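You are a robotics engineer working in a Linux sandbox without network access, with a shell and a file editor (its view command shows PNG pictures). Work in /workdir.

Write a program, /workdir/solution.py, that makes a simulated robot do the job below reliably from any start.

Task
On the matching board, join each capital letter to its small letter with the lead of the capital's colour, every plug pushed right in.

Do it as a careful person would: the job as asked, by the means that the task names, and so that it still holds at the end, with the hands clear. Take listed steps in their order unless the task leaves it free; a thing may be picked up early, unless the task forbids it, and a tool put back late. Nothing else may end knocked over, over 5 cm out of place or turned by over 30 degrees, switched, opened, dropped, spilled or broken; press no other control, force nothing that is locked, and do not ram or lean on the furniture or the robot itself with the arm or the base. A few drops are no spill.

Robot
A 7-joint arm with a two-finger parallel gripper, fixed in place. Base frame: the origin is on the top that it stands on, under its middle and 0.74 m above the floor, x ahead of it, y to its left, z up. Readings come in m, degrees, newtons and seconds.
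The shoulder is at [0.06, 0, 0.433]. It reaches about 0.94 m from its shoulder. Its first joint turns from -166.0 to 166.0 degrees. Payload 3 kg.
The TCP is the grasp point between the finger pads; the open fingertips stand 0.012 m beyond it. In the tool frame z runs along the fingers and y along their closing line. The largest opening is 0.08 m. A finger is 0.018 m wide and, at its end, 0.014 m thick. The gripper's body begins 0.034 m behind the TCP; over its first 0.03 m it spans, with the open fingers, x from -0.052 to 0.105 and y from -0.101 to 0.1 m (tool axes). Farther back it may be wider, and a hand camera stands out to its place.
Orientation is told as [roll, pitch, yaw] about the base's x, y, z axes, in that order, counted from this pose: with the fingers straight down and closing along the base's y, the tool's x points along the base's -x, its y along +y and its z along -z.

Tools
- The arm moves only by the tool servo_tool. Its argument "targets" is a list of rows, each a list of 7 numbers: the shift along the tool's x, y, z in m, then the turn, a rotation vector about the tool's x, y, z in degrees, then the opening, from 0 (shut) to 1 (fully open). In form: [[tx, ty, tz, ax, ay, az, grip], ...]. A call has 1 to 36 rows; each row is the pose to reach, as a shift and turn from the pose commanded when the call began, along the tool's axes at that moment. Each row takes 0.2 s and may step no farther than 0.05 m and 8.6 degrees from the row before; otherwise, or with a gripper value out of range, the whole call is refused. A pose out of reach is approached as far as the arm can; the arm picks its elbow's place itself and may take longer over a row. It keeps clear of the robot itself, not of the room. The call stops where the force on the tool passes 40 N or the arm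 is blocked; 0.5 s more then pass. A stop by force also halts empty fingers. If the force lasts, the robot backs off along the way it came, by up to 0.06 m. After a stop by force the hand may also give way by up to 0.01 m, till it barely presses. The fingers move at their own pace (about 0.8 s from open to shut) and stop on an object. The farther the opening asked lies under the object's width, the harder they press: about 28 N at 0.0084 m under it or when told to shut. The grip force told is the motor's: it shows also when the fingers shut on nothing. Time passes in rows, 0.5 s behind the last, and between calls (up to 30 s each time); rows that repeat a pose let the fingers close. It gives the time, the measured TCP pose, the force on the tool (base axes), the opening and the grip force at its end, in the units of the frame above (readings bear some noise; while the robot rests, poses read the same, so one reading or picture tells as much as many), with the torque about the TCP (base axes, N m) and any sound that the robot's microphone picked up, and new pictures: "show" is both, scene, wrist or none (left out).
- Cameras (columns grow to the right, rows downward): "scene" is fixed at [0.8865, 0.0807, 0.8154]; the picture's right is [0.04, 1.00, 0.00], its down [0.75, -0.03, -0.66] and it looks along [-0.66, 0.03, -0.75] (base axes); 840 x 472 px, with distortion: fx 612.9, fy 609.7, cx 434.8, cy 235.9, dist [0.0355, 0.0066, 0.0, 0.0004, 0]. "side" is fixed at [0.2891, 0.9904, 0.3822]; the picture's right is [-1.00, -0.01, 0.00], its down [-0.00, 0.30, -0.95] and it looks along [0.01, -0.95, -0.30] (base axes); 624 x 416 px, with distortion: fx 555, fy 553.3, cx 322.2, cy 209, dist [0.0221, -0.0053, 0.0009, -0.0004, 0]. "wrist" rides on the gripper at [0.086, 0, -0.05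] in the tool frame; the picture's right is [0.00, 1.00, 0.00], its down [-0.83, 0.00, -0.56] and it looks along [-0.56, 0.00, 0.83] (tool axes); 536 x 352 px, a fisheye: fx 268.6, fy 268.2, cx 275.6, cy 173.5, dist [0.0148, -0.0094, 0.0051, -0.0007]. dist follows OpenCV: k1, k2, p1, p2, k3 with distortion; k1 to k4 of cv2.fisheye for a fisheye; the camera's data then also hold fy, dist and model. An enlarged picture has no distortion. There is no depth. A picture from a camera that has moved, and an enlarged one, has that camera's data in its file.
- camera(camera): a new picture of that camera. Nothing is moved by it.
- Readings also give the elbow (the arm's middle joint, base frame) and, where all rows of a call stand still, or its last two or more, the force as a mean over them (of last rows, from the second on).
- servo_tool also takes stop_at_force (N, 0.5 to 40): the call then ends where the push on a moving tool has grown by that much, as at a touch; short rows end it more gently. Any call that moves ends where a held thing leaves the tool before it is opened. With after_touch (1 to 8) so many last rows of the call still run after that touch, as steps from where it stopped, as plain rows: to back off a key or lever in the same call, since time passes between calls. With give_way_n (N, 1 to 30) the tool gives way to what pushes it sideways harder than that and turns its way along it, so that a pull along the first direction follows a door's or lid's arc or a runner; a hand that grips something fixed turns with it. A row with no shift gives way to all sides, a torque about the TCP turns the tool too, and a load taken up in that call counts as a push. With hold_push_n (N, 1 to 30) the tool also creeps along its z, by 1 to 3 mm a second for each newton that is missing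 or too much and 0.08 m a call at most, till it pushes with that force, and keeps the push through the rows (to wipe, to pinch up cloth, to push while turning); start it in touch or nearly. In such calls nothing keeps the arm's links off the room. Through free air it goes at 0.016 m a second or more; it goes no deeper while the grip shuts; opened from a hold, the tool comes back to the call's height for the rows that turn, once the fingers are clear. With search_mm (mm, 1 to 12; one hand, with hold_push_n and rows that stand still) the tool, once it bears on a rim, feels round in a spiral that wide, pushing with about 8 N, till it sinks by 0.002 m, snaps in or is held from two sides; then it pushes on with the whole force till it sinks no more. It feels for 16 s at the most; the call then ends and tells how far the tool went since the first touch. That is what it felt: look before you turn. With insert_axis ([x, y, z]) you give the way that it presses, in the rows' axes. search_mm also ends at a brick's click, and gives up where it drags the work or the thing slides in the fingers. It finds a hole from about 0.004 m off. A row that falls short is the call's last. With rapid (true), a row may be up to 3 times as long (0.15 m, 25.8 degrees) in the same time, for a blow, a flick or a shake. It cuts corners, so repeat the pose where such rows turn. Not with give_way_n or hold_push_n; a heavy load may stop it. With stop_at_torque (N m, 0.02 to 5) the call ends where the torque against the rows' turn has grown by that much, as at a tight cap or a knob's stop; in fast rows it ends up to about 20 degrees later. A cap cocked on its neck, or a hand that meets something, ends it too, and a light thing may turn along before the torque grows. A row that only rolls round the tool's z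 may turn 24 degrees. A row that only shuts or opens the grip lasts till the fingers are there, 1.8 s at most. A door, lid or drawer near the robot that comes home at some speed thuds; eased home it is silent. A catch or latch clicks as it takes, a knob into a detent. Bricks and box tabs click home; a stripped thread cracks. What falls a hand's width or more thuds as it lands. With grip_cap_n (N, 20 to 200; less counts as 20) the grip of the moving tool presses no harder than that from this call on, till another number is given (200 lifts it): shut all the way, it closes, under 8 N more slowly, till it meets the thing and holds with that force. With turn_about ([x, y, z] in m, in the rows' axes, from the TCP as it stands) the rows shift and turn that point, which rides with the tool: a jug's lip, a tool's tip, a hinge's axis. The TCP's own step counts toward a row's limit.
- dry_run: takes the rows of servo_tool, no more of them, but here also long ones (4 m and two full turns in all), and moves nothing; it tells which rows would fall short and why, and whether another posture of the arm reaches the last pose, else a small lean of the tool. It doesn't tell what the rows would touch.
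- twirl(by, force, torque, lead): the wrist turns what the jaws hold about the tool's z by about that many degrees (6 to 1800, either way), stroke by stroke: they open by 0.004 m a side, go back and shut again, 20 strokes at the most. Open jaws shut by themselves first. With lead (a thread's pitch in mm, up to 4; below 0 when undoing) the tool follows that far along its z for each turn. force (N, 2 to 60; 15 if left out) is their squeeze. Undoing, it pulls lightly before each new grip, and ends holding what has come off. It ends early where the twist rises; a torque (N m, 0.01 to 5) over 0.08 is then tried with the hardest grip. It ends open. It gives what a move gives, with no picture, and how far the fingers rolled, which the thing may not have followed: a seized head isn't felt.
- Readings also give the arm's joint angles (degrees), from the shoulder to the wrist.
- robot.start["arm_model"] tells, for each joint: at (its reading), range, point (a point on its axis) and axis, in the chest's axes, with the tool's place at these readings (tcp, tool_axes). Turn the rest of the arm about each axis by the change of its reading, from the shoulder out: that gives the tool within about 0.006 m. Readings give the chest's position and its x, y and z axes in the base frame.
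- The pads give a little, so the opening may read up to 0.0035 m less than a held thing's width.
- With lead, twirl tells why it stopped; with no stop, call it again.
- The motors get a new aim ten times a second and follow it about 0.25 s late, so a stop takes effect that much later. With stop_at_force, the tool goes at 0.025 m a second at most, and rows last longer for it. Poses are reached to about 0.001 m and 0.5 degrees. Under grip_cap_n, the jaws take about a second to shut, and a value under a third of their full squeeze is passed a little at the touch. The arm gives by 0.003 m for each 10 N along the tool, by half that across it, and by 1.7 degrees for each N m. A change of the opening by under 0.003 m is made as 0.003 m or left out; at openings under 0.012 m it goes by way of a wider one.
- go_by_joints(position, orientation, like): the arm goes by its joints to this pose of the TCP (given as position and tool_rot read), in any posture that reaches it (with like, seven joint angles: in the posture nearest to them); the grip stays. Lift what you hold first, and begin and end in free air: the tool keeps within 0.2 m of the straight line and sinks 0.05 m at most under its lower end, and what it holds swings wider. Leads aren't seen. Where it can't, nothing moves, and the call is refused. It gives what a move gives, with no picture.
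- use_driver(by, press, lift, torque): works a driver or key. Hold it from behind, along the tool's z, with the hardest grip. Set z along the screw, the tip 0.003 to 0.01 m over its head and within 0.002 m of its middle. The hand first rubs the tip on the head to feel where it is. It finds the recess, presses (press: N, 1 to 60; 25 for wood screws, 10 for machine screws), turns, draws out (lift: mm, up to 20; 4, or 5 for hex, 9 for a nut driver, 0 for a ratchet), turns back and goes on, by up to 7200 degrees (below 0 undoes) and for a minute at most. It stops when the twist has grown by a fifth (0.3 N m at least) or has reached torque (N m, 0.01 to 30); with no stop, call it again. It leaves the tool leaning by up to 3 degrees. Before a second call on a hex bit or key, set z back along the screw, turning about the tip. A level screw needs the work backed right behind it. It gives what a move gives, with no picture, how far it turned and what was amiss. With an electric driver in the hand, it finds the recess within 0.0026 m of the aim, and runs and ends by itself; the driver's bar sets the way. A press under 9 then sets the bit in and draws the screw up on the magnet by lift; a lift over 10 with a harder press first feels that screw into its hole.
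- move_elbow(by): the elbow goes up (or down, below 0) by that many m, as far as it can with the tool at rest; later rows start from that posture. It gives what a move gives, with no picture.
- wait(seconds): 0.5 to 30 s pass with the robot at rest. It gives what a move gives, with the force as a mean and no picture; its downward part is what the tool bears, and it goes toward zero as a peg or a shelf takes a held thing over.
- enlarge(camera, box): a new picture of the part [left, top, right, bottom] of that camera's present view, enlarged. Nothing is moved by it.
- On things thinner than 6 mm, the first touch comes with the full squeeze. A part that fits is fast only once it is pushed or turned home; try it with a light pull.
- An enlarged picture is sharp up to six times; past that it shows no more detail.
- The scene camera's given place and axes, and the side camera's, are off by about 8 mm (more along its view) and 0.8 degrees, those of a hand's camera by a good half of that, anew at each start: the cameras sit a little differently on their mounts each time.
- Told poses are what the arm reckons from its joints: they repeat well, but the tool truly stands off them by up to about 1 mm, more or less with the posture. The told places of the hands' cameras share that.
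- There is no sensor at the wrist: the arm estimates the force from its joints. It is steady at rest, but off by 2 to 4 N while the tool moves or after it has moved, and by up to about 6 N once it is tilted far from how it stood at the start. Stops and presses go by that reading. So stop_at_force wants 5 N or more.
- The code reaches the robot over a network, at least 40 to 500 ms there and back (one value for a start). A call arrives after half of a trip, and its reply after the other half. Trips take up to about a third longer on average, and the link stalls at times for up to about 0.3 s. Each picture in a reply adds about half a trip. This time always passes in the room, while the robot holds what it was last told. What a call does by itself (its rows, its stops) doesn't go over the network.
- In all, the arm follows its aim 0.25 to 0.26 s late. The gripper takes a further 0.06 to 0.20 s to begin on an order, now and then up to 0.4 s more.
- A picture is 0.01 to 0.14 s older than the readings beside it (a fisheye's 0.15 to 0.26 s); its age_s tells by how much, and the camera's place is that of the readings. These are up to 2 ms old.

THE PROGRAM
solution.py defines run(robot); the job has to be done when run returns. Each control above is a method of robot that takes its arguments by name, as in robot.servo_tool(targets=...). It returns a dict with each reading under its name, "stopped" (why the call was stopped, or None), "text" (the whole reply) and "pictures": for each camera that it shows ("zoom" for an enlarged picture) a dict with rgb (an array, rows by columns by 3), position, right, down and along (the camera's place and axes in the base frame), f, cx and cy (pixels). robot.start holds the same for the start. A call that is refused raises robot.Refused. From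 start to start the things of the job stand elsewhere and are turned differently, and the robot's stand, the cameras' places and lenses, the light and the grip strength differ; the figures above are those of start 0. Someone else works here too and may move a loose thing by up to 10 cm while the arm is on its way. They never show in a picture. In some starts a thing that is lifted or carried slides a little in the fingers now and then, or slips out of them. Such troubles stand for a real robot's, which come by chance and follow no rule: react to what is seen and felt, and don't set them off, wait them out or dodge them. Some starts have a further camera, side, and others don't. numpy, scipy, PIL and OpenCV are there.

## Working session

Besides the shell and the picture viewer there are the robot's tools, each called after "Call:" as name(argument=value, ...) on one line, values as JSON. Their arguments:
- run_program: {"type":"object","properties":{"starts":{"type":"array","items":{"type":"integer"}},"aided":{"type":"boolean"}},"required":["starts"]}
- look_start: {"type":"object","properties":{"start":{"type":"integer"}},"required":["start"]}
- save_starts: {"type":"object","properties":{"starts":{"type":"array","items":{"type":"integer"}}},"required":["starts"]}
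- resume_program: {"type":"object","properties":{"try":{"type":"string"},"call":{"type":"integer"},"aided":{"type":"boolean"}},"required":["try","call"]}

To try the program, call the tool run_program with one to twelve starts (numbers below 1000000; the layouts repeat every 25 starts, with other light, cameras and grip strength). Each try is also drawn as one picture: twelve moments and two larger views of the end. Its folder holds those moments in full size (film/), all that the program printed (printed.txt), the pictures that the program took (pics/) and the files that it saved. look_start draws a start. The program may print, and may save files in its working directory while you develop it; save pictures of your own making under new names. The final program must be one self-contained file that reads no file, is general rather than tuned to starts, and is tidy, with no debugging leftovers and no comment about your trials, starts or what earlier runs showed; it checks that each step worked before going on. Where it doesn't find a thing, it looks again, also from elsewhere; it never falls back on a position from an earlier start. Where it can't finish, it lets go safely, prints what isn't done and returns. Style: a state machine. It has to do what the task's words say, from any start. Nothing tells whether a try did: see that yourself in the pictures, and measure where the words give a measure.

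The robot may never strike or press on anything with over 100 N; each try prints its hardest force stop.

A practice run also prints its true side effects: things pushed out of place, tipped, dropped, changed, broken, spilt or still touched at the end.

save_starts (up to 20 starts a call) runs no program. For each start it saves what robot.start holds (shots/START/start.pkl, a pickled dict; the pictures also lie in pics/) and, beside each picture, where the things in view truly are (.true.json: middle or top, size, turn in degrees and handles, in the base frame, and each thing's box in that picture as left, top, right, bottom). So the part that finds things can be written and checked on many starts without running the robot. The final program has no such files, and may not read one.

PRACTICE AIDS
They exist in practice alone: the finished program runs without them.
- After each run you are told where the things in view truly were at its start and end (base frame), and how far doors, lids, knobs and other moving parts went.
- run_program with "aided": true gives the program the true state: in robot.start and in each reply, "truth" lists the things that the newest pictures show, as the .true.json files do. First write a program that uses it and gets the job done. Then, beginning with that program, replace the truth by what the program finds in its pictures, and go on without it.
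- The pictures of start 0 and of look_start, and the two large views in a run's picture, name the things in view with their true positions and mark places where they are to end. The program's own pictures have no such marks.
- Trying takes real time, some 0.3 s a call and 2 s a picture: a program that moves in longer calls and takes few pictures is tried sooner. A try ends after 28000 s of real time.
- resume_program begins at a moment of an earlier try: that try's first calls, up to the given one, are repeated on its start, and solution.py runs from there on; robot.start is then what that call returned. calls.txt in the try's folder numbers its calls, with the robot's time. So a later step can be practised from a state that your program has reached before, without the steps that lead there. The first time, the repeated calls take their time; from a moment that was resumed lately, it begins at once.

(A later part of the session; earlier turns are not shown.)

```bash
cd /workdir/dev; wc -l parts/*.py; cat parts/80_job.py
```

```text
   146 parts/10_head.py
    77 parts/20_picture.py
   121 parts/30_board.py
    86 parts/40_print.py
   266 parts/50_plugs.py
   105 parts/55_joints.py
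   236 parts/60_arm.py
   421 parts/70_plan.py
   745 parts/80_job.py
  2203 total

# ----------------------------------------------------------------------------- the job

class Job:
    """The state machine.  Each state is a method that returns the next one, or None at the end.

    survey -> study -> overlook -> choose -> seek -> approach -> take -> lift -> carry -> align
    -> enter -> push -> release -> leave -> overlook ...  When no plug is left: inspect -> tidy -> finish.

    A plug that can't be taken the right way where it lies, or has slid in the fingers, is laid down
    elsewhere by relay.  A cord on the socket calls for sweep, a pin on the rim for withdraw, and a plug
    that stands out for press, rake or pull_out.  What comes to nothing ends in let_go and a new look.
    """

    def __init__(self, robot):
        self.arm = Arm(robot)
        self.room = self.palette = self.clutter = None
        self.origin = None                      # where the board stood at first
        self.capitals, self.smalls = [], []     # the sockets of each lead
        self.home = set()                       # the sockets whose plugs are right in
        self.overview, self.in_vain = [], 0
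        self.lead = self.socket = None          # the plug in work
        self.nearby = None                      # what seek found
        self.grasp = self.held = None           # held is the plug in the tool's axes
        self.fit = False                        # whether it is held so that it can be plugged in
        self.slack = TAUT                       # how far it may be taken from its lead's other plug
        self.turn = 0.0                         # of the hand about the socket
        self.obstacle = None                    # a cord on the socket
        self.misses, self.presses, self.raked = 0, 0, False
        self.proud, self.pinched = 0.0, 0       # how far the plug stands out; where a cord lies under it
        self.snaps, self.pops = 0, 0            # heard before it was pushed in; heard and dealt with
        self.tries, self.tried = Counter(), [[] for _ in SOCKETS]
        self.put_off = Counter()                # for each socket, how often its plug had to wait for others

    def run(self):
        state = self.survey
        while state is not None:
            state = state()

    @property
    def board(self):
        return self.room.board

    @property
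    def anchor(self):
        return self.room.anchor(self.lead)

    def spent(self, what, limit):
        self.tries[what] += 1
        return self.tries[what] > limit

    # ---- looking

    def view(self, picture, lead=None):
        return picture, self.palette.mask(picture, self.lead if lead is None else lead)

    def tile(self, lead):
        return np.array([SOCKETS[self.capitals[lead]][0], TILE_V])

    def empty_sockets(self):
        return [k for k in range(len(SOCKETS)) if k not in self.room.seated]

    def track_board(self, picture):
        """Brings the board's pose up to date from a picture from above.  False if it doesn't show."""
        board = self.board if self.palette.tiles_fit(picture, self.board, self.capitals) else spot_board(picture)
        if board is None:
            return False
        board = self.palette.fit_tiles(picture, board, self.capitals)
        board = self.board if board.near(self.board, 0.005, 2.5) else board
        for reach in (0.012, 0.004):
            sightings = sight_sockets(picture, board, self.empty_sockets(), reach)
            if sightings:
                board = fit_board(sightings, board, reach)
        if not self.palette.tiles_fit(picture, board, self.capitals):
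            return False
        self.room.board = board
        return True

    def spots(self, picture):
        """Where one picture seems to show loose plugs of the lead in work."""
        return [plug for plug in spot_plugs(*self.view(picture), self.lead, self.board, self.tile(self.lead))
                if not self.room.stands(plug, picture.place)]

    def look_closely(self, target, way, aimed=False):
        """The plugs and cords round a place, seen from either side of the plug that lies there; or None."""
        pictures = []
        for side in (-0.055, 0.055):
            if not self.arm.look_down(level(target) + side * np.cross(UP, way), 0.28, np.clip(bearing(target), -70.0, 70.0)):
                return None
            pictures.append(self.arm.look(square(level(target), 0.14)))
            spots = [] if aimed or side > 0 else self.spots(pictures[0])
            if spots and not any(np.linalg.norm(plug.middle - target) < 0.06 and abs(plug.axis @ way) > 0.8 for plug in spots):
                return self.look_closely(spots[0].at(BARREL), spots[0].axis, aimed=True)
        nearby = Clutter(pictures, self.palette, self.board, Grid(target - 0.18, target + 0.18, 0.001), np.arange(0.008, 0.035, 0.005))
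        for lead in range(len(self.capitals)):
            plugs = locate_plugs([self.view(picture, lead) for picture in pictures], lead, self.board, self.tile(lead))
            nearby.plugs += [plug for plug in plugs if not self.room.stands(plug)]
        return nearby

    def measure_held(self):
        """Measures how the plug sits in the fingers.  False if no plug is seen there."""
        guess = self.held.carried_by(self.arm.pose)
        side = self.arm.pose.axes[:, 1]
        picture = self.arm.look([guess.at(back) + side * off for back in (-0.007, 0.039) for off in (-0.01, 0.01)])
        plug = find_held(self.held.carried_by(self.arm.pose), self.arm.pose, self.view(picture))
        if plug is not None:
            self.held = plug.seen_from(self.arm.pose)
        return plug is not None

    # ---- states

    def survey(self):
        """Finds the table and, roughly, the board."""
        if self.spent('survey', 6):
            return self.finish
        middle = np.array([0.35, (0.0, 0.2, -0.2)[(self.tries['survey'] - 1) % 3], 0.0])
        self.arm.opening = WIDEST
        self.arm.look_down(middle, 0.55, bearing(middle))
        picture = self.arm.look(square(middle, 0.75))
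        board = spot_board(picture)
        if board is None:
            return self.survey
        self.room = Room(board, table_outline(picture))
        return self.study

    def study(self):
        """Calibrates the hand camera on the sockets, better with each view, and reads the letters and their colours."""
        arm, board, pictures = self.arm, self.board, []

        def sightings(reach):
            return [seen for picture in pictures for seen in sight_sockets(picture, board, range(len(SOCKETS)), reach)]

        for turn, lean, distance in ((-20, 34, 0.27), (80, 20, 0.27), (160, -10, 0.27), (160, -30, 0.22)):
            if arm.travel(viewpoint(board.place, distance, bearing(board.place) + turn, lean)):
                pictures.append(arm.look(board.at(square(np.zeros(3), np.append(BOARD_HALF + 0.025, 0.0)))))
                if len(pictures) == 1:
                    board = spot_board(pictures[0]) or board
                    if len(sightings(0.016)) < 3:
                        break
                    board = fit_board(sightings(0.016), board, 0.03)
                arm.mount, board = calibrate(sightings(0.016), board)
        seen = sightings(0.003)
        if len(pictures) < 3 or len(seen) < 6 * len(pictures):
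            arm.mount = np.zeros(6)
            return self.survey
        arm.mount, self.room.board = calibrate(seen, board)
        self.capitals = read_row(pictures, self.board, [0, 1, 2, 3], LETTERS)
        self.smalls = read_row(pictures, self.board, [4, 5, 6, 7], LETTERS.lower())
        self.palette, self.origin = Palette(pictures, self.board, self.capitals), self.board
        return self.overlook

    def overlook(self):
        """Looks at the board and both sides of it from high up; after a look in vain, from elsewhere."""
        if self.in_vain > 12:
            return self.finish
        aside = (0.0, -0.2, 0.2)[self.in_vain % 3]
        middle = np.array([max(self.board.place[0], 0.3) + 0.03, self.board.place[1] * 0.8 + aside, 0.0])
        self.arm.opening = 0.014
        self.arm.look_down(middle, 0.52, bearing(middle) / 2)
        self.overview = [self.arm.look(square(level(self.board.place) + [0.02, side * 0.19, 0.0], 0.35)) for side in (-1, 1)]
        if not any(map(self.track_board, self.overview)) and not self.track_board(self.arm.look(square(middle, 0.5))):
            self.in_vain += 1
            return self.overlook
        self.clutter = Clutter(self.overview, self.palette, self.board, Grid(*self.room.table, 0.0015))
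        return self.choose

    def choose(self):
        """Takes the next plug in work: the capitals first, and a lead that lies on top before one that lies under it.

        Of the leads that are plugged at one end, the last one laid lies on top.
        """
        seated, tries = self.room.seated, {index: self.tries['seek', index] for index in range(len(SOCKETS))}
        capitals = [(self.capitals.index(index), index) for index in (3, 2, 0, 1) if index not in seated and tries[index] < MOST_TRIES]
        smalls = [(lead, self.smalls[lead]) for lead in reversed(seated.values())
                  if self.smalls[lead] not in seated and tries[self.smalls[lead]] < MOST_TRIES]
        if capitals:
            costs = [0.25 * rank + 0.5 * max(tries[index] - 1, 0) + trails(self.room, self.clutter, lead, index)[0][0]
                     + 3.0 * any(self.clutter.lies_under(lead, other) for other, _ in capitals if other != lead)
                     for rank, (lead, index) in enumerate(capitals)]
        else:
            costs = [rank + 1.1 * max(tries[index] - 3, 0) for rank, (_, index) in enumerate(smalls)]
        if not costs:
            return self.tidy if self.tries['tidy'] else self.inspect
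        waited = [self.put_off[index] for _, index in capitals or smalls]
        self.lead, self.socket = (capitals or smalls)[np.lexsort([costs, waited])[0]]
        return self.seek

    def seek(self):
        """Finds a loose plug of the lead, and if that lies badly the other one too; failing that, the lead's cord."""
        self.tries['seek', self.socket] += 1
        self.arm.opening = WIDEST
        spots = [(plug.middle, plug.axis) for picture in self.overview for plug in self.spots(picture)]
        visited, found, best = [], 0, (np.inf, None)
        for rank, (place, way) in enumerate(spots + self.clutter.cords(self.lead)[::6]):
            if best[0] < DIRECT or len(visited) == 3 or found > (self.anchor is None and rank < len(spots)):
                break
            if all(np.linalg.norm(place - other) > 0.08 for other in visited):
                visited.append(place)
                nearby = self.look_closely(place - 0.02 * way, way)
                if nearby is not None and (nearby.plugs_of(self.lead) or not spots or self.in_vain):
                    found += len(nearby.plugs_of(self.lead))
                    best = min((self.best_grasp(nearby)[0], nearby), best, key=lambda entry: entry[0])
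        self.nearby = best[1]
        self.in_vain = self.in_vain + 1 if self.nearby is None else 0
        return self.overlook if self.nearby is None else self.approach

    def best_grasp(self, nearby):
        """The best grasp in reach, with its cost before it and the way there after it."""
        arm, best = self.arm, (np.inf, None, None)
        for grasp in grasps(self.room, nearby, self.lead, self.socket, self.tried[self.socket])[:60]:
            if grasp.cost > best[0]:
                break
            path, ease = arm.route([lifted(arm.pose, 0.22)], [lifted(grasp.approach[0], 0.22), *grasp.approach])
            if path is not None and grasp.cost + 2.0 * (1.0 - ease) ** 2 < best[0]:
                best = grasp.cost + 2.0 * (1.0 - ease) ** 2, grasp, path
        return best

    def approach(self):
        """Brings the open fingers over the lead."""
        arm = self.arm
        _, grasp, path = self.best_grasp(self.nearby)
        if grasp is None or (grasp.covered or grasp.by_cord) and not self.put_off[self.socket]:
            self.put_off[self.socket] += 1
            return self.overlook
        self.tried[self.socket].append(grasp.pose)
        arrived = arm.take(path) and arm.follow(grasp.approach[:1], step=0.02, rest=2)
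        self.grasp = self.confirm(grasp) if arrived else None
        if self.grasp is None:
            return self.back_off
        arm.grip(grasp.opening)
        return self.take if arm.feel(self.grasp.approach[1:2]) else self.back_off

    def confirm(self, grasp):
        """The grasp corrected by a last look from just above it, or None if the lead is no longer there."""
        arm, plug, hover = self.arm, grasp.plug, self.arm.pose
        area = square(plug.middle, 0.035)
        views = [self.view(arm.look(area))]
        if grasp.by_cord:
            return grasp if views[0][0].sample(plug.middle + lattice(*[(-0.002, 0, 0.002)] * 2, 0)[None], views[0][1]).max() > 0.5 else None
        side = hover.axes[:, 1] * np.sign(hover.axes[:, 1] @ heading(bearing(hover.place)))
        aside = hover.shifted(0.035 * side)
        if self.room.clearance(aside.at(np.concatenate([BODY, finger_points(WIDEST)]))) > 0.005:
            arm.follow([aside], step=0.02, rest=2)
            views.append(self.view(arm.look(area)))
        seen, met = fit_plug(plug, views, doubt=lambda p: [(p.middle[2] - plug.middle[2]) / 0.002, (p.dip - plug.dip) / 4])
        if met < 0.5 or np.linalg.norm(seen.middle - plug.middle) > 0.006:
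            return None
        spin = turned(np.radians(azimuth(seen.axis) - azimuth(plug.axis)) * UP)
        place = level(seen.middle) + spin @ (grasp.pose.place - level(plug.middle))
        grasp = replace(grasp, pose=Frame(place, spin @ grasp.pose.axes), plug=seen)
        arm.follow(grasp.approach[:1], step=0.02, rest=0)
        return grasp

    def take(self):
        """Lowers the fingers round the lead, shuts them and lifts it a little."""
        arm, grasp = self.arm, self.grasp
        if not self.descend(grasp.pose):
            return self.back_off
        arm.grip(0.0)
        if not (self.holding() and arm.gap < 0.0085 if grasp.by_cord else self.holds_barrel()):
            return self.let_go
        self.held = grasp.plug.seen_from(arm.pose)
        self.held.middle[1], self.held.axis = 0.0, unit(self.held.axis * [1, 0, 1])
        low = arm.pose
        arm.feel([low.shifted(0.025 * UP)], 15.0)
        if self.entangled():
            arm.feel([low.shifted(0.002 * UP)], 6.0)
            self.put_off[self.socket] += 1
            return self.let_go
        self.fit = (not grasp.by_cord and self.held.axis[0] > 0 and self.measure_held()
                    and grip_angle(self.held) > least_angle(self.socket) - PIVOT / 2
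                    and np.linalg.norm(self.held.at(GRIP_BACK) - gripped(self.lead).at(GRIP_BACK)) < 0.006)
< truncated lines 284-489 >
...       if self.spent(('regain', self.socket), 4):
            return self.relay
        pose = self.aloft(replace(arm.pose, axes=hand_axes(yaw_of(arm.pose), 0.0)))
        if pose is None or not arm.follow([arm.pose.shifted(0.05 * UP), pose], step=0.025, rest=2):
            return self.relay
        return self.carry if self.track_board(arm.look(square(self.board.place, 0.26))) else self.relay

    def enter(self):
        """Lets the pin down into the hole; where it meets the rim instead, it is tried a little to one side."""
        arm = self.arm
        if not self.measure_held() or not self.find_room() or self.misses == len(PROBES):
            return self.relay
        aside = PROBES[self.misses] @ [self.toward_hand(), np.cross(UP, self.toward_hand())]
        arm.settle(self.over_socket(0.003).shifted(aside), 0.00025)
        if not arm.feel([self.over_socket(-0.0045).shifted(aside)], 5.0, 0.0008) and self.tip_height() < -0.0009:
            arm.feel([self.over_socket(-0.0055).shifted(aside)], 10.0, 0.0008)
        return self.push if self.tip_height() < -0.0023 else self.withdraw

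    def withdraw(self):
        self.misses += 1
        self.arm.follow([self.arm.pose.shifted((0.012 - self.tip_height()) * UP)], step=0.005, rest=2)
        return self.enter

    def bear_down(self, depth, force):
        """Pushes straight down until the force or the depth is reached, and eases off.  True if a plug snapped in."""
        arm, snaps = self.arm, self.arm.sounds['snap']
        goal = arm.pose.shifted(-depth * self.board.axes[:, 2])
        if arm.feel([goal], force, 0.002):
            arm.follow([arm.pose.shifted(arm.pose.place - goal.place)])
        return arm.sounds['snap'] > snaps

    def push(self):
        """Pushes the plug in, as far as the fingers' hold on its barrel allows; one that is aslant is first set straight."""
        arm, straight = self.arm, straightened(self.held, self.socket)
        if np.linalg.norm(self.held.tip - straight.tip) > 0.0005:
            arm.feel([arm.pose.shifted(arm.pose.axes @ (self.held.tip - straight.tip) - 0.002 * UP)], 14.0, 0.001)
            self.held = straight
        self.snaps = arm.sounds['snap']
        self.proud = 0.0 if self.bear_down(self.tip_height() + PIN + 0.007, 18.0) else 0.006
        self.presses, self.raked = 0, False
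        return self.release if self.tip_height() < -0.0055 else self.withdraw

    def over_rim(self, height):
        """The pose in which the fingers' lowest corners are this high over the barrel of a plug that is home."""
        axes = self.over_socket(0.0).axes
        return Frame(self.board.socket(self.socket) + (BARREL + height) * self.board.axes[:, 2] - axes @ CORNER, axes)

    def release(self):
        """Opens the fingers, raises them beside the cord and sees how far in the plug is."""
        arm, index = self.arm, self.socket
        arm.grip(0.024)
        arm.follow([self.over_rim(0.008)], step=0.004, rest=2)
        picture = self.look_at_socket(index)
        seen = standing_height(self.board, index, self.view(picture))
        self.proud = self.proud if seen is None else max(seen, 0.0)
        snapped = arm.sounds['snap'] > self.snaps
        if self.proud <= HOME and (snapped or self.presses):
            self.home.add(index)
        elif self.presses < 4:
            masks = [self.palette.mask(picture, lead) for lead, capital in enumerate(self.capitals) if capital != index]
            self.pinched = cord_at_foot(self.board, index, picture, masks)
            stuck = self.proud > HOME and (self.presses or self.pinched)
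            return self.rake if stuck and not self.raked else self.press
        elif (not snapped or self.proud > LOOSE) and not self.spent(('pull', index), 3):
            return self.pull_out
        self.room.seated[index] = self.lead
        return self.leave

    def rake(self):
        """Draws the fingers' corners past the foot of a plug that stands out, to get a cord out from under it."""
        arm, up, back = self.arm, self.board.axes[:, 2], -self.toward_hand()
        ends = (-0.016, 0.009) if (self.pinched >= 0) != (self.presses == 2) else (0.009, -0.016)
        self.raked = True
        for pitch in np.radians([0.0, 6.0, 12.0, 18.0, 24.0]):
            axes = self.over_socket(0.0).axes @ turned([0.0, pitch, 0.0])
            start, end = [Frame(self.board.socket(self.socket) + way * back + 0.0005 * up - axes @ CORNER, axes) for way in ends]
            if self.room.clearance(np.concatenate([start.at(BODY), end.at(BODY)])) > 0.002:
                arm.opening = 0.018
                if arm.feel([start.shifted(0.03 * up), start.shifted(0.005 * up)]):
                    arm.feel([start], 5.0, 0.002)
                    arm.feel([end.shifted((arm.pose.place - start.place) @ up * up)], 12.0, 0.003)
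                arm.feel([arm.pose.shifted(0.03 * up)], 15.0)
                break
        return self.release

    def look_at_socket(self, index):
        return self.arm.look(self.board.socket(index) + lattice((-0.015, 0.015), (-0.015, 0.015), (-0.004, 0.05)))

    def press(self):
        """Shuts the fingers on the cord's sleeve, so that they bear on the barrel's rim, and presses the plug home."""
        self.presses, self.raked = self.presses + 1, False
        self.arm.settle(self.over_rim(self.proud + 0.002), 0.0006)
        self.arm.grip(0.0)
        if self.arm.gap < 0.002:
            self.arm.grip(0.024)
            return self.leave
        snapped = self.bear_down(self.proud + 0.016, 35.0)
        self.proud = 0.0 if snapped else (self.arm.pose.place - self.over_rim(0.0015).place)[2]
        return self.release

    def pull_out(self):
        """Takes a plug that won't go home by its barrel, and draws it out for a new start."""
        arm, self.held, self.misses = self.arm, gripped(self.lead), 0
        arm.settle(self.over_socket(self.proud - PIN), 0.0006)
        arm.grip(0.0)
        low, pops = arm.pose, arm.sounds['pop']
        drawn = arm.feel([self.over_socket(0.012)], 30.0, 0.002)
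        self.pops += arm.sounds['pop'] - pops
        stuck = arm.sounds['snap'] > self.snaps and arm.sounds['pop'] == pops      # then the board has come up with it
        if stuck or not (drawn and self.holds_barrel() and self.measure_held()):
            arm.feel([low], 15.0, 0.002)
            return self.release
        self.obstacle = np.zeros(3), -self.toward_hand()
        return self.sweep

    def leave(self):
        """Draws the open fingers back from the plug, at first nearly level, so that its cord slides off them."""
        arm, self.held = self.arm, None
        arm.feel([arm.pose.shifted(0.055 * self.toward_hand() + 0.011 * UP)], 15.0)
        arm.follow([arm.pose.shifted(-0.06 * arm.pose.axes[:, 2])], step=0.02, rest=0)
        return self.overlook

    def berths(self, ahead):
        """Good places (cost, middle, way) for the plug, which lies this far ahead of the fingers; best first.

        Where it has been tried before is a poor place.
        """
        known = self.room, self.clutter, self.lead, self.socket, self.grasp.plug.middle
        reach = np.sqrt(max(self.slack ** 2 - (BOARD_HEIGHT + BARREL + RELIEF) ** 2, 0.01)) - 0.015 + ahead
        return sorted(((cost + sum(2.0 * max(1 - np.linalg.norm(middle - pose.place) / 0.15, 0) for pose in self.tried[self.socket]), middle, way)
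                       for cost, middle, way in (free_berths(*known) if self.anchor is None else tethered_berths(*known, reach))),
                      key=lambda berth: berth[0])

    def relay(self):
        """Lays the lead down where there is room to take its plug the right way."""
        arm, held, anchor = self.arm, self.held, self.anchor
        if not self.holding():
            return self.let_go
        hand = np.concatenate([BODY, finger_points(0.03)])
        lean = np.clip(grip_angle(held) * np.sign(held.axis[0]), -30.0, PICK_LEAN)
        steps = [(0.05, 0.16)] if anchor is not None else [(0.29, 0.3), (0.14, 0.14)]
        ahead = 0.05 if self.grasp.by_cord else 0.005
        up, best = [top for top in [self.aloft(arm.pose)] if top and top.place[2] > arm.pose.place[2] + 0.05], (np.inf, None, None)
        for cost, middle, way in self.berths(ahead)[:200]:
            if cost > best[0]:
                break
            yaw = azimuth(way) + (180.0 if held.axis[0] > 0 else 0.0)
            pose = pinch(middle - ahead * way, yaw, lean, 0.0)
            high = [lifted(Frame(level(pose.place - back * way, height), hand_axes(yaw, min(lean, 20.0)))) for back, height in steps]
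            down = [self.aloft(high[0]), *high, pose.shifted(0.05 * UP - 0.03 * way), pose.shifted(0.02 * UP), pose]
            if all(down) and min(self.room.clearance(low.at(hand)) for low in down[-3:]) > 0.005:
                path, ease = arm.route(up, down, self.aloft, self.runs_free)
                if path is not None and cost + 3.0 * (1.0 - ease) ** 2 < best[0]:
                    best = cost + 3.0 * (1.0 - ease) ** 2, path, down
        _, path, down = best
        if path is not None and arm.take(path, 0.025) and self.holding() and arm.follow(down[1:-2], 0.025):
            if arm.feel(down[-2:-1], 12.0):
                arm.feel(down[-1:], 6.0, 0.003)
            return self.let_go
        return self.relay if self.unwind() else self.set_down

    def set_down(self):
        """Takes what the hand still holds back to where it lay, or else straight down, till it touches something."""
        arm, down = self.arm, self.grasp.approach
        if self.holding() and arm.pose.place[2] > 0.06:
            path, _ = arm.route([], [lifted(down[0], 0.2), *down])
            if path is not None and arm.take(path, 0.025):
                arm.feel(down, 8.0)
        for _ in range(3):
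            if self.holding() and arm.pose.place[2] > 0.03:
                arm.feel([replace(arm.pose, place=level(arm.pose.place, 0.02))], 6.0)
        return self.let_go

    def let_go(self):
        self.arm.grip(max(self.arm.gap + 0.012, 0.02))
        self.held = None
        return self.back_off

    def back_off(self):
        """Takes the empty hand out of the way: first back along the fingers, lest they hook a cord, then up."""
        arm = self.arm
        drawn = arm.pose.shifted(-0.025 * arm.pose.axes[:, 2])
        free = arm.pose.axes[2, 2] < 0.0 and min(self.room.clearance(pose.at(BODY)) for pose in (drawn, clear_of(drawn))) > 0.003
        arm.feel([drawn, clear_of(drawn)] if free else [clear_of(arm.pose)], 20.0)
        return self.overlook

    def inspect(self):
        """Looks at the plugs from the front.  One that is gone is sought again; if one was heard to come loose,
        those that seem to stand out are pressed again."""
        seated = self.room.seated
        heights, empty = {index: [] for index in seated}, Counter()
        self.arm.opening = WIDEST
        for turn in (-25.0, 25.0):
            doubted = [index for index in seated if min(heights[index], default=1.0) > LOOSE]
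            if doubted and self.arm.travel(viewpoint(self.board.place, 0.3, azimuth(self.board.axes[:, 1]) + turn, -16.0)):
                for index in doubted:
                    view = self.view(self.look_at_socket(index), seated[index])
                    height = standing_height(self.board, index, view)
                    heights[index] += [] if height is None else [height]
                    empty[index] += is_empty(self.board, index, view)
        for index in sorted(seated, key=lambda k: -empty[k]):
            loosened = self.arm.sounds['pop'] > self.pops
            gone = empty[index] > (0 if loosened else 1)
            if (gone or loosened and min(heights[index], default=1.0) > LOOSE) and not self.spent(('inspect', index), 2):
                self.home.discard(index)
                self.lead, self.socket = seated.pop(index), index
                self.pops += gone and loosened
                return self.overlook if gone else self.revisit
        return self.tidy

    def revisit(self):
        """Brings the open fingers back to a plug that may stand out."""
        self.presses, self.raked, self.proud = 0, False, 0.006
        if self.reach_seated():
            return self.release
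        self.room.seated[self.socket] = self.lead
        return self.leave

    def reach_seated(self):
        """Brings the open fingers to either side of the cord of the plug in the socket in work.  False if they don't get there."""
        arm, self.held = self.arm, gripped(self.lead)
        arm.opening = 0.024
        for _, self.turn in insertion_turns(self.room, self.held, self.socket)[:1]:
            self.grasp = Grasp(self.over_socket(-PIN), arm.opening, 0.0, self.held, False, TAUT)
            pose = self.over_rim(0.012)
            return arm.travel(pose.shifted(-0.12 * pose.axes[:, 2])) and arm.feel([pose], 12.0)
        return False

    def tidy(self):
        """Where a lead's loop rests on the robot's base plate, draws the board a little away from that by a plug."""
        arm, board, seated = self.arm, self.board, self.room.seated
        loops = np.concatenate([loop_behind(board, sockets, [self.view(picture, lead) for picture in self.overview])
                                for lead, sockets in enumerate(zip(self.capitals, self.smalls))])
        if len(self.home) < len(SOCKETS) or plate_gap(loops) > 0.01 or self.spent('tidy', 4):
            return self.finish
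        if self.tries['tidy'] == 1 and not board.near(self.origin, 0.05, 30.0):
            self.origin = board
        pull = best_pull(board, self.origin, self.smalls, loops)
        if pull is None:
            return self.finish
        self.socket, way = pull
        self.lead = seated.pop(self.socket)
        if self.reach_seated():
            arm.settle(self.over_socket(-PIN), 0.0006)
            arm.grip(0.0)
            before = arm.pose
            if self.holds_barrel():
                arm.feel([before.shifted(part * way + 0.001 * UP) for part in (0.1, 1.0)], 30.0, 0.003)
            self.room.board = dragged(board, self.socket, level(arm.pose.place - before.place))
            arm.grip(0.024)
            arm.follow([arm.pose.shifted(0.012 * UP)], step=0.004)
        seated[self.socket] = self.lead
        return self.leave

    def finish(self):
        """Takes the hand clear and tells what isn't done."""
        self.arm.opening = WIDEST
        self.arm.follow([lifted(self.arm.pose, TRAVEL_HEIGHT + 0.1)])
        if not self.capitals:
            print('Not done: the matching board was not found.')
        for lead, sockets in enumerate(zip(self.capitals, self.smalls)):
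            for letter, index in zip((LETTERS[lead], LETTERS[lead].lower()), sockets):
                if index not in self.home:
                    print(f'Not done: no plug is pushed home at {letter}.')


def run(robot):
    Job(robot).run()
```

```bash
cd /workdir/dev; cat parts/10_head.py parts/60_arm.py; cat mk.sh; cat debug.py
```

```text
"""Join each capital on the matching board to its small letter with the lead of its colour.

A plug that lies on the table is gripped with the hand leaning along it, so that a quarter
turn of the hand stands it upright.  All measuring is done with the hand camera, which is
first calibrated on the board's sockets.  The capitals are plugged first, since the hand
passes low over the small letters' row on its way to them.  See class Job for the states.
"""
from collections import Counter
from dataclasses import dataclass, field, replace
from itertools import product

import cv2
import numpy as np
from scipy import ndimage
from scipy.optimize import least_squares, linear_sum_assignment
from scipy.spatial.transform import Rotation, Slerp

UP = np.array([0.0, 0.0, 1.0])

# The robot.
TOOL_DOWN = np.diag([-1.0, 1.0, -1.0])
SHOULDER = np.array([0.06, 0.0, 0.433])
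WRIST = 0.207               # behind the TCP
LINK_RADIUS = 0.05
WIDEST = 0.08
STAND_MIDDLE, STAND_HALF = np.array([-0.025, 0.044, 0.0]), np.array([0.175, 0.174, 0.10])
POLE = np.array([-0.16, 0.17, 0.0])
WALL = -0.2                 # there may be one anywhere behind the stand
TRAVEL_HEIGHT = 0.26

# The board, in its own axes: u along the rows, v toward the capitals, origin on its face.
LETTERS = 'ABCD'
BOARD_MIDDLE = np.array([0.0, 0.002])
BOARD_HALF = np.array([0.14, 0.085])
BOARD_HEIGHT = 0.04
BOARD_GYRATION = 0.11       # the radius that its friction on the table acts at
COLUMNS = np.array([-1.5, -0.5, 0.5, 1.5]) * 0.066
ROW_V = 0.024
SOCKETS = np.array([[u, v, 0.0] for v in (ROW_V, -ROW_V) for u in COLUMNS])
DISC_RADIUS = 0.008
TILE_V = 0.041
TILE_HALF = np.array([0.031, 0.037])

# A plug, measured back from its shoulder (where the pin leaves the barrel).
PIN = 0.014
BARREL = 0.028
RELIEF = 0.010
PLUG_RADIUS = 0.006
FACE_RADIUS = 0.0053        # the barrel's ends are chamfered
PIN_RADIUS = 0.00175
CORD_RADIUS = 0.002
TETHER = 0.245              # from a socket to its lead's free plug, lying with the cord drawn out
TAUT = 0.29                 # from the top of a seated plug to the hand, with the cord nearly straight

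# The grasp that can take a plug to its socket.
PICK_LEAN = 50.0            # the most that the hand can lean with its fingers on the table
GRIP_ANGLE = 54.0           # the best angle between the fingers and a line across the plug
CAPITAL_ANGLE, SMALL_ANGLE = 44.5, 36.0     # the least that leaves the hand room at either row of sockets
PIVOT = 4.5                 # a socket can turn a plug in the fingers by this much
DIRECT = 3.0                # a grasp that costs less takes the plug straight to its socket
GRIP_BACK = 0.0235
CORNER = np.array([0.009, 0.0, 0.012])      # of the fingers, lowest while they hold a plug upright
HOME, LOOSE = 0.001, 0.002  # a plug that is home seems to stand out by less than the one, a loose one by more than the other

HANG_HEIGHT = 0.52          # of the TCP, for a lead to hang clear of the board
HOVER = 0.07                # of the pin over its socket, for the first look
PROBES = np.array([[0, 0], [2, 0], [-2, 0], [0.5, 1.3], [0.5, -1.3], [-3.5, 0], [3.5, 0]]) / 1000
                            # where the hole is felt for: toward the hand, and across
MOST_TRIES = 10             # at one plug


# ----------------------------------------------------------------------------- geometry

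def unit(v):
    return np.asarray(v, float) / np.maximum(np.linalg.norm(v, axis=-1, keepdims=True), 1e-12)


def heading(degrees, dip=0.0):
    """The unit vector with this compass angle that points down by dip degrees."""
    a, d = np.radians(degrees), np.radians(dip)
    return np.array([np.cos(a) * np.cos(d), np.sin(a) * np.cos(d), -np.sin(d)])


def azimuth(v):
    return np.degrees(np.arctan2(v[1], v[0]))


def wrap(degrees):
    return (degrees + 180.0) % 360.0 - 180.0


def turned(rotvec):
    return Rotation.from_rotvec(rotvec).as_matrix()


def level(p, z=0.0):
    return np.array([p[0], p[1], z])


def square(middle, half):
    return middle + half * np.array([[-1, -1, 0], [-1, 1, 0], [1, -1, 0], [1, 1, 0]])


def box_gap(points, middle, half):
    """How far points lie outside an upright box (below 0 inside)."""
    over = np.abs(points - middle) - half
    return np.linalg.norm(np.maximum(over, 0), axis=-1) + np.minimum(over.max(-1), 0)


def segment_gap(points, start, end):
    """How far points lie from a straight piece."""
    way = end - start
    part = np.clip((points - start) @ way / max(way @ way, 1e-12), 0.0, 1.0)
    return np.linalg.norm(points - start - part[..., None] * way, axis=-1)


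def stand_gap(points):
    """How far points lie from the robot's base plate, the column and the pole on it, and the wall behind it."""
    return np.min([box_gap(points, STAND_MIDDLE, STAND_HALF) - 0.004, segment_gap(points, level(SHOULDER), SHOULDER) - 0.085,
                   segment_gap(points, POLE, POLE + UP) - 0.035, points[..., 0] - WALL], axis=0)


@dataclass
class Frame:
    place: np.ndarray
    axes: np.ndarray

    def at(self, local):
        return self.place + np.asarray(local) @ self.axes.T

    def local(self, points):
        return (np.asarray(points) - self.place) @ self.axes

    def shifted(self, way):
        return replace(self, place=self.place + way)

    def near(self, other, distance, degrees):
        angle = np.degrees(Rotation.from_matrix(self.axes.T @ other.axes).magnitude())
        return np.linalg.norm(self.place - other.place) < distance and angle < degrees

    def nudged(self, change):
        return replace(self, place=self.place + change[:3], axes=turned(change[3:6]) @ self.axes)


EYE = Frame(np.array([0.086, 0.0, -0.05]), Rotation.from_euler('zy', [90.0, -34.22], degrees=True).as_matrix())


# ----------------------------------------------------------------------------- the arm

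def hand_axes(yaw, lean):
    """Fingers down, camera toward yaw + 180 degrees; the hand leans away from that side by lean."""
    return Rotation.from_euler('yz', [lean, yaw], degrees=True).as_matrix() @ TOOL_DOWN


def yaw_of(pose):
    return azimuth(pose.axes[:, 1]) - 90.0


def bearing(point):
    return azimuth(point - SHOULDER)


def radius(point):
    return np.linalg.norm(level(point - SHOULDER))


def too_close(pose):
    """Whether the arm would have to fold too tightly for this pose, or lean its upper arm back."""
    wrist = pose.at([0, 0, -WRIST])
    out, up = radius(wrist), wrist[2] - SHOULDER[2]
    return np.hypot(out, up) < 0.32 or np.hypot(out + 0.05, up - 0.32) < 0.39 or radius(pose.at([0, 0, -0.05])) < 0.22


def too_far(pose):
    return np.linalg.norm(pose.at([0, 0, -WRIST]) - SHOULDER) > 0.70


def lifted(pose, height=0.0):
    """The pose at this height or higher, moved level as far as needed to be in easy reach and clear of the wall."""
    pose = pose.shifted(max(height - pose.place[2], 0.0) * UP)
    for _ in range(50):
        outward = int(too_close(pose)) - int(too_far(pose))
        cornered = pose.at(BODY)[:, 0].min() < WALL + 0.02
        if not (outward or cornered):
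            break
        pose = pose.shifted(0.01 * (outward * heading(bearing(pose.place)) + cornered * heading(0.0)))
    return pose


def pointed(axes, way):
    """The hand's axes after the least turn that points its fingers this way."""
    return Rotation.align_vectors([way], [axes[:, 2]])[0].as_matrix() @ axes


def viewpoint(target, distance, yaw, lean):
    """The hand's pose from which its camera looks straight at the target."""
    axes = hand_axes(yaw, lean)
    return Frame(target - axes @ (distance * EYE.axes[:, 2] + EYE.place), axes)


def stages(start, poses):
    """The poses in runs that go only a little way round the shoulder; on a longer way the elbow would be left behind."""
    runs = [[]]
    for pose in poses:
        if runs[-1] and abs(wrap(bearing(pose.place) - bearing(start.place))) > 45.0:
            start = runs[-1][-1]
            runs.append([])
        runs[-1].append(pose)
    return runs


class Path:
    """Straight moves through some poses, measured in steps of at most this length and this turn."""

    def __init__(self, poses, length, degrees):
        turns = Rotation.from_matrix([pose.axes for pose in poses])
        self.places = np.array([pose.place for pose in poses])
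        steps = np.maximum(np.linalg.norm(np.diff(self.places, axis=0), axis=1) / length,
                           np.degrees((turns[:-1].inv() * turns[1:]).magnitude()) / degrees)
        self.marks = np.concatenate([[0.0], np.cumsum(steps + 1e-6)])
        self.turns, self.steps = Slerp(self.marks, turns), self.marks[-1]

    def at(self, steps):
        steps = np.minimum(steps, self.steps)
        places = np.column_stack([np.interp(steps, self.marks, self.places[:, k]) for k in range(3)])
        return [Frame(*pose) for pose in zip(places, self.turns(steps).as_matrix())]


class Arm:
    """Moves and pictures.  Every move is reckoned from the pose last measured."""

    def __init__(self, robot):
        self.robot = robot
        self.joints = Joints(robot.start)
        self.lens = robot.start['pictures']['wrist']
        self.mount = np.zeros(6)
        self.bias = np.zeros(3)     # from the arm's readings to the camera's
        self.opening = robot.start['finger_gap']
        self.sounds = Counter()
        self.note(robot.start)

    def note(self, reply):
        self.reply = reply
        axes = Rotation.from_euler('xyz', reply['tool_rot'], degrees=True).as_matrix() @ TOOL_DOWN
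        self.pose = Frame(reply['position'] + self.bias, axes)
        self.angles = np.radians(reply['joint angles'])
        self.sounds.update((reply.get('heard') or '').replace(',', ' ').split())
        return reply

    @property
    def gap(self):
        return self.reply['finger_gap']

    def rows(self, poses):
        grip = float(np.clip(self.opening / WIDEST, 0.0, 1.0))
        return [[*map(float, self.pose.local(pose.place)),
                 *map(float, Rotation.from_matrix(self.pose.axes.T @ pose.axes).as_rotvec(degrees=True)), grip]
                for pose in poses]

    def rehearse(self, *legs):
        """How easily the arm would go these ways (1 with room to spare, 0 not at all), and its posture after them.

        It raises its elbow before each of them.
        """
        angles, pose, ease = self.angles, self.pose, 1.0
        given = self.joints.comfort(angles)     # a cramped posture may be left by any way that is no worse
        for leg in filter(None, legs):
            angles, path = self.joints.elbow_up(angles), Path([pose, *leg], 0.1, 20.0)
            for pose in path.at(np.union1d(np.arange(1.0, path.steps), path.marks[1:])):
                angles = self.joints.solve(angles, pose)
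                if angles is None:
                    return 0.0, None
                comfort = self.joints.comfort(angles)
                given = given if comfort < 0.2 else 1.0
                ease = min(ease, comfort if comfort < given - 0.05 else max(comfort, 0.2))
        return max(ease, 0.0), angles

    def route(self, before, after, shape=lifted, suits=lambda pose: 1.0):
        """The easiest way through the poses before and on to the first of those after, and its ease with the rest.

        shape(pose) gives the pose to be taken instead of one on the way, or None if there is none;
        suits(pose) tells, from 0 to 1, how well it suits what the hand holds.
        """
        best, first = (None, 0.0), self.rehearse(before)[1]
        for bow, last in product((0.0, 0.13), self.joints.postures(after[0]) if first is not None else []):
            if best[1] > (0.3 if bow else 0.9):
                break
            path = [*before, *map(shape, self.joints.between(first, last, [self.pose, *before][-1], after[0], bow)), after[0]]
            if all(path):
                ease = self.rehearse(*stages(self.pose, path), after[1:])[0] * min(map(suits, path[len(before):]))
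                best = max(best, (path, ease), key=lambda way: way[1])
        return best

    def raise_elbow(self):
        if np.abs(self.joints.elbow_up(self.angles) - self.angles).max() > 0.15:
            self.note(self.robot.move_elbow(by=0.4))

    def take(self, path, step=0.04):
        """Goes a way from route.  False if the arm doesn't get there."""
        for stage in stages(self.pose, path):
            self.raise_elbow()
            if not self.follow(stage, step) or not self.pose.near(stage[-1], 0.015, 3.0):
                return False
        self.raise_elbow()
        return True

    def follow(self, poses, step=0.04, rest=1, **guard):
        """Goes through the poses, starting and ending each call gently.  False if it was stopped on the way."""
        path = Path([self.pose, *poses], step, min(np.degrees(step / 0.12), 7.5))
        calls = int(np.ceil(path.steps / 22))
        count = int(np.ceil(path.steps / calls))
        paces = np.ones(count) if count < 4 else np.concatenate([[0.35, 0.7], np.ones(count - 2), [0.7, 0.35]])
        for call in range(calls):
            parts = np.append(np.cumsum(paces) / paces.sum(), np.ones(rest if call == calls - 1 else 0))
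            poses = path.at((call + parts) * path.steps / calls)
            if self.note(self.robot.servo_tool(targets=self.rows(poses), **guard))['stopped']:
                return False
            if not self.pose.near(poses[-1], 0.02, 4.0):
                return False
        return True

    def feel(self, poses, force=8.0, step=0.005):
        """Goes slowly and stops at a touch.  True if nothing was touched."""
        return self.follow(poses, step, rest=1, stop_at_force=force)

    def settle(self, pose, distance=0.0003):
        for _ in range(3):
            if self.pose.near(pose, distance, 0.4) or not self.feel([pose], 12.0):
                break

    def grip(self, opening):
        self.opening = opening
        self.note(self.robot.servo_tool(targets=self.rows([self.pose] * 2)))

    def travel(self, goal):
        """Takes the empty hand to a pose in free air; where it can't from its posture, then from a plain one."""
        return self.joints.twist(self.angles) < 70.0 and self.go_over(goal) or self.unwind() and self.go_over(goal)

    def go_over(self, goal):
        if self.pose.near(goal, 0.002, 1.0):
            return True
        if self.pose.near(goal, 0.15, 25.0) and min(self.pose.place[2], goal.place[2]) > 0.16 and self.rehearse([goal])[0] > 0.5:
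            return self.follow([goal], rest=2)
        height = min(TRAVEL_HEIGHT, max(self.pose.place[2], goal.place[2]) + 0.1)
        path, _ = self.route([lifted(self.pose, height)], [lifted(goal, height), goal])
        return path is not None and self.take(path) and self.follow([goal], rest=2)

    def look_down(self, target, distance, yaw):
        """Takes the camera over a place: straight over it, or where that is far out, as nearly as may be."""
        poses = [lifted(viewpoint(target, distance, yaw, lean)) for lean in (34.0, 24.0, 14.0, 4.0)]
        return self.travel(next((pose for pose in poses if np.linalg.norm(pose.at([0, 0, -WRIST]) - SHOULDER) < 0.64), poses[-1]))

    def unwind(self, height=TRAVEL_HEIGHT + 0.1):
        """Goes by the joints to a plain posture, with the fingers down."""
        self.follow([lifted(self.pose, height)])
        ahead = float(np.clip(bearing(self.pose.place), -70.0, 70.0))
        pose = Frame(level(SHOULDER, height) + 0.42 * heading(ahead), hand_axes(ahead, 0.0))
        try:
            self.note(self.robot.go_by_joints(position=pose.place.tolist(), orientation=[0.0, 0.0, ahead],
                                              like=np.degrees(self.joints.postures(pose)[0]).tolist()))
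        except self.robot.Refused:
            return False
        return True

    def look(self, points):
        """An enlarged picture of the hand camera that takes in these points, as far as it can."""
        eye = Frame(self.pose.at(EYE.place), self.pose.axes @ EYE.axes)
        local = Frame(eye.at(self.mount[:3]), eye.axes @ turned(self.mount[3:])).local(np.reshape(points, (-1, 3)))
        flat = np.clip(local[:, :2] / np.maximum(local[:, 2:], 1e-3), -1.5, 1.5)
        corners = np.array([[[x, y] for y in (flat[:, 1].min(), flat[:, 1].max())]
                            for x in (flat[:, 0].min(), flat[:, 0].max())])
        off = np.maximum(np.linalg.norm(corners, axis=-1, keepdims=True), 1e-9)
        pixels = [self.lens['cx'], self.lens['cy']] + self.lens['f'] * corners * np.arctan(off) / off
        size = np.array(self.lens['rgb'].shape[1::-1])
        low = np.clip([pixels[0, :, 0].max(), pixels[:, 0, 1].max()], 0, size - 40)
        high = np.clip([pixels[1, :, 0].min(), pixels[:, 1, 1].min()], low + 40, size)
        reply = self.robot.enlarge(camera='wrist', box=[int(v) for v in (*low, *high)])
        picture = Picture(reply['pictures']['zoom'], self.mount)
        axes = picture.told_axes @ EYE.axes.T
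        pose = Frame(picture.told_place - axes @ EYE.place, axes)
        self.bias, self.pose = self.bias + pose.place - self.pose.place, pose
        return picture
#!/bin/sh
cd /workdir/dev; cat parts/*.py debug.py $@ > ../solution.py; python3 -m pyflakes ../solution.py 2>/dev/null; python3 -c "
import sys; sys.path.insert(0,'..'); import solution"


# ---- development only
import pickle as _pk, time as _t, traceback as _tb, sys as _sys
np.set_printoptions(precision=4, suppress=True, linewidth=200)
_LOG = []
import builtins as _b
_OUT = []
def print(*a, **k):
    line = ' '.join(map(str, a)); _OUT.append(line)
    if line.startswith(('Not done', 'real', 'Traceback', 'LIMIT')): _b.print(line)
NAMES = ['pink', 'yellow', 'green', 'blue']
LIMIT = 1200
STOP = lambda job: False
class _Spy:
    def __init__(s, robot):
        s._r = robot; s.n = 0; s.truth = None; s.clock = 0; s.last = None
    def __getattr__(s, name):
        v = getattr(s._r, name)
        if name in ('start', 'Refused'): return v
        def call(**kw):
            s.n += 1
            r = v(**kw)
            s.clock = r.get('clock', s.clock); s.truth = r.get('truth')
            if name == 'enlarge': s.last = r
            else:
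                x = []
                if r['stopped'] and not (_J.now == 'take' and kw.get('stop_at_force') == 5.0): x.append('STOP ' + r['stopped'][15:70].replace('the force on the tool changed by', 'dF'))
                if r.get('heard'): x.append('heard %s' % r['heard'])
                if name == 'servo_tool' and 'out of reach' in r['text']: x.append('SHORT ' + r['text'][r['text'].index('out of reach') + 43:].split('\n')[0][:40] + str(r['joint angles']))
                if name == 'go_by_joints': x.append('JUMP')
                if x: print('     #%d' % s.n, *x, r['position'], 'F', r['wrist_force'])
            return r
        return call
def _wrap(cls, name, after):
    f = getattr(cls, name)
    def g(self, *a, **k):
        r = f(self, *a, **k); after(self, r, *a, **k); return r
    setattr(cls, name, g)
def _pl(p): return '(%s %s az%.0f dip%.0f)' % (NAMES[p.lead][0], p.middle.round(3), azimuth(p.axis), p.dip)
def _ang(h): return np.degrees(np.arctan2(h.axis[2], h.axis[0]))
def _true(j, point):
    T = [t for t in j.arm.robot.truth or [] if t['name'] == NAMES[j.lead] + ' plug']
    return min(T, key=lambda t: np.linalg.norm(point - t['centre'])) if T else None
def _look(arm, pic, pts):
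    who = _sys._getframe(2).f_code.co_name
    _LOG.append(dict(n=arm.robot.n, who=who, pic={k: v for k, v in arm.robot.last['pictures']['zoom'].items() if k != 'rgb'}, truth=arm.robot.last.get('truth'),
                     state=_J.now, lead=_J.lead, socket=_J.socket, held=_J.held and (_J.held.middle.copy(), _J.held.axis.copy()), mount=arm.mount.copy(),
                     board=_J.room and (_J.board.place, _J.board.axes), seated=_J.room and dict(_J.room.seated), reading=arm.reply['position'], angles=arm.angles))
_wrap(Arm, 'look', _look)
_wrap(Job, 'look_closely', lambda j, r, *a, **k: r and not k and print('     near', *map(_pl, r.plugs_of(j.lead)), '+%d' % (len(r.plugs) - len(r.plugs_of(j.lead)))))
def _conf(j, r, g):
    print('     grasp cost %.1f yaw %.0f lean %.0f open %.3f%s' % (g.cost, yaw_of(g.pose), np.degrees(np.arcsin(g.pose.axes[2, 0])), g.opening, ' CORD' * g.by_cord), '->', r and _pl(r.plug), np.round(np.degrees(j.arm.angles)).astype(int))
_wrap(Job, 'confirm', _conf)
def _desc(j, r, p):
    if not r or abs(j.arm.pose.place[2] - p.place[2]) > 0.0015: print('     descend', r, 'dz %.4f' % (j.arm.pose.place[2] - p.place[2]))
_wrap(Job, 'descend', _desc)
def _held(j, r):
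    p = j.held.carried_by(j.arm.pose); t = _true(j, p.middle)
    print('     held %s a%.1f grip%s tilt %.1f true %s gap %s' % (r, _ang(j.held), np.round(j.held.at(GRIP_BACK) * 1000, 1), 90 - p.dip, t and t['tilt'], j.arm.gap))
_wrap(Job, 'measure_held', _held)
_wrap(Job, 'entangled', lambda j, r: r and print('     ENTANGLED'))
_sh = standing_height
def standing_height(board, index, view):
    r = _sh(board, index, view)
    T = [t for t in _J.arm.robot.truth or [] if t['name'].endswith('plug') and np.linalg.norm(t['centre'] - board.socket(index)) < 0.03]
    print('     stands', r if r is None else round(r * 1000, 2), 'ABCDcadb'[index], T and T[0]['centre'])
    return r
_cu = cord_at_foot
def cord_at_foot(*a):
    r = _cu(*a)
    if r: print('     pinched', r)
    return r
_bp = best_pull
def best_pull(board, origin, sockets, loops):
    r = _bp(board, origin, sockets, loops)
    print('     pull', r, 'gap %.0f' % (1000 * plate_gap(loops)), r and '-> %.0f' % (1000 * plate_gap(dragged(board, *r).at(board.local(loops)))), 'board', board.place[:2], '%.0f' % azimuth(board.axes[:, 0]))
    return r
_bt = trails
def trails(*a):
    r = _bt(*a)
    if _J.now == 'carry': print('     trail az%.0f c%.1f' % (azimuth(r[0][1]), r[0][0]))
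    return r
def _run(self):
    global _J
    _J = self; state = self.survey; t0 = _t.time()
    _LOG.append(dict(who='start', n=0, start={k: v for k, v in self.arm.robot.start.items() if k != 'truth'}))
    self.now = 'start'
    if globals().get('RESUME'): state = RESUME(self)
    while state is not None:
        self.now = state.__name__
        if self.now not in ('choose', 'overlook'): print('#%d t%.0f %s' % (self.arm.robot.n, self.arm.robot.clock, self.now), '' if self.lead is None or self.now != 'seek' else '%s>%s' % (NAMES[self.lead], 'ABCDcadb'[self.socket]))
        _LOG.append(dict(n=self.arm.robot.n, who='state', state=self.now, job=_pk.dumps(_plain({k: v for k, v in self.__dict__.items() if k not in ('arm', 'clutter', 'nearby', 'overview')})), arm=(self.arm.mount, self.arm.bias, self.arm.opening),
                         angles=self.arm.angles, pose=(self.arm.pose.place, self.arm.pose.axes), clutter=_cl(self.clutter), nearby=_cl(self.nearby)))
        try: state = state()
        except Exception:
            print(_tb.format_exc()); break
        if self.now == 'study' and self.palette: print('     board', self.board.place, '%.1f' % azimuth(self.board.axes[:, 0]), 'table', self.room.table.ravel())
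        if self.now == 'choose':
            u = [NAMES[a][0] + '<' + NAMES[b][0] for a in range(4) for b in range(4) if a != b and self.clutter.lies_under(a, b)]
            if u: print('     under', *u)
        if self.now == 'align' and self.obstacle is not None: print('     cord at', *[np.round(v @ self.board.axes, 4)[:2] for v in self.obstacle])
        if self.now == 'carry' and state == self.align: print('     turn', self.turn, np.round(np.degrees(self.arm.angles)).astype(int))
        if self.now == 'relay': print('     laid', np.round(self.arm.pose.place, 3), 'yaw %.0f' % yaw_of(self.arm.pose))
        if self.now in ('enter', 'push') and self.held: print('     tip', np.round(1000 * (self.board.local(self.arm.pose.at(self.held.tip)) - SOCKETS[self.socket]), 1))
        if self.arm.robot.clock > LIMIT or STOP(self): print('LIMIT'); break
    print('real %.0f' % (_t.time() - t0), 't%.0f' % self.arm.robot.clock, 'home', sorted(self.home), ' '.join('%s%s:%d' % (*k, v) for k, v in self.tries.items() if v > 1 and isinstance(k, tuple)))
    _LOG.append(dict(n=self.arm.robot.n, who='end', truth=self.arm.robot.truth))
    _pk.dump(_LOG, open('log.pkl', 'wb'))
    open('trace.txt', 'w').write('\n'.join(_OUT) + '\n')
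def _cl(c): return c and dict(grid=(c.grid.low, c.grid.step, c.grid.x.shape), leads=[np.packbits(m) for m in c.leads], traces=[np.packbits(m) for m in c.traces], plugs=_plain(c.plugs))
def _plain(o):
    if isinstance(o, (Frame, Plug, Room, Palette, Grasp)): return ('obj', type(o).__name__, _plain(o.__dict__))
    if isinstance(o, Counter): return o
    if isinstance(o, dict): return {k: _plain(v) for k, v in o.items()}
    if isinstance(o, list): return [_plain(v) for v in o]
    return o
Job.run = _run
def run(robot):
    Job(_Spy(robot)).run()
```

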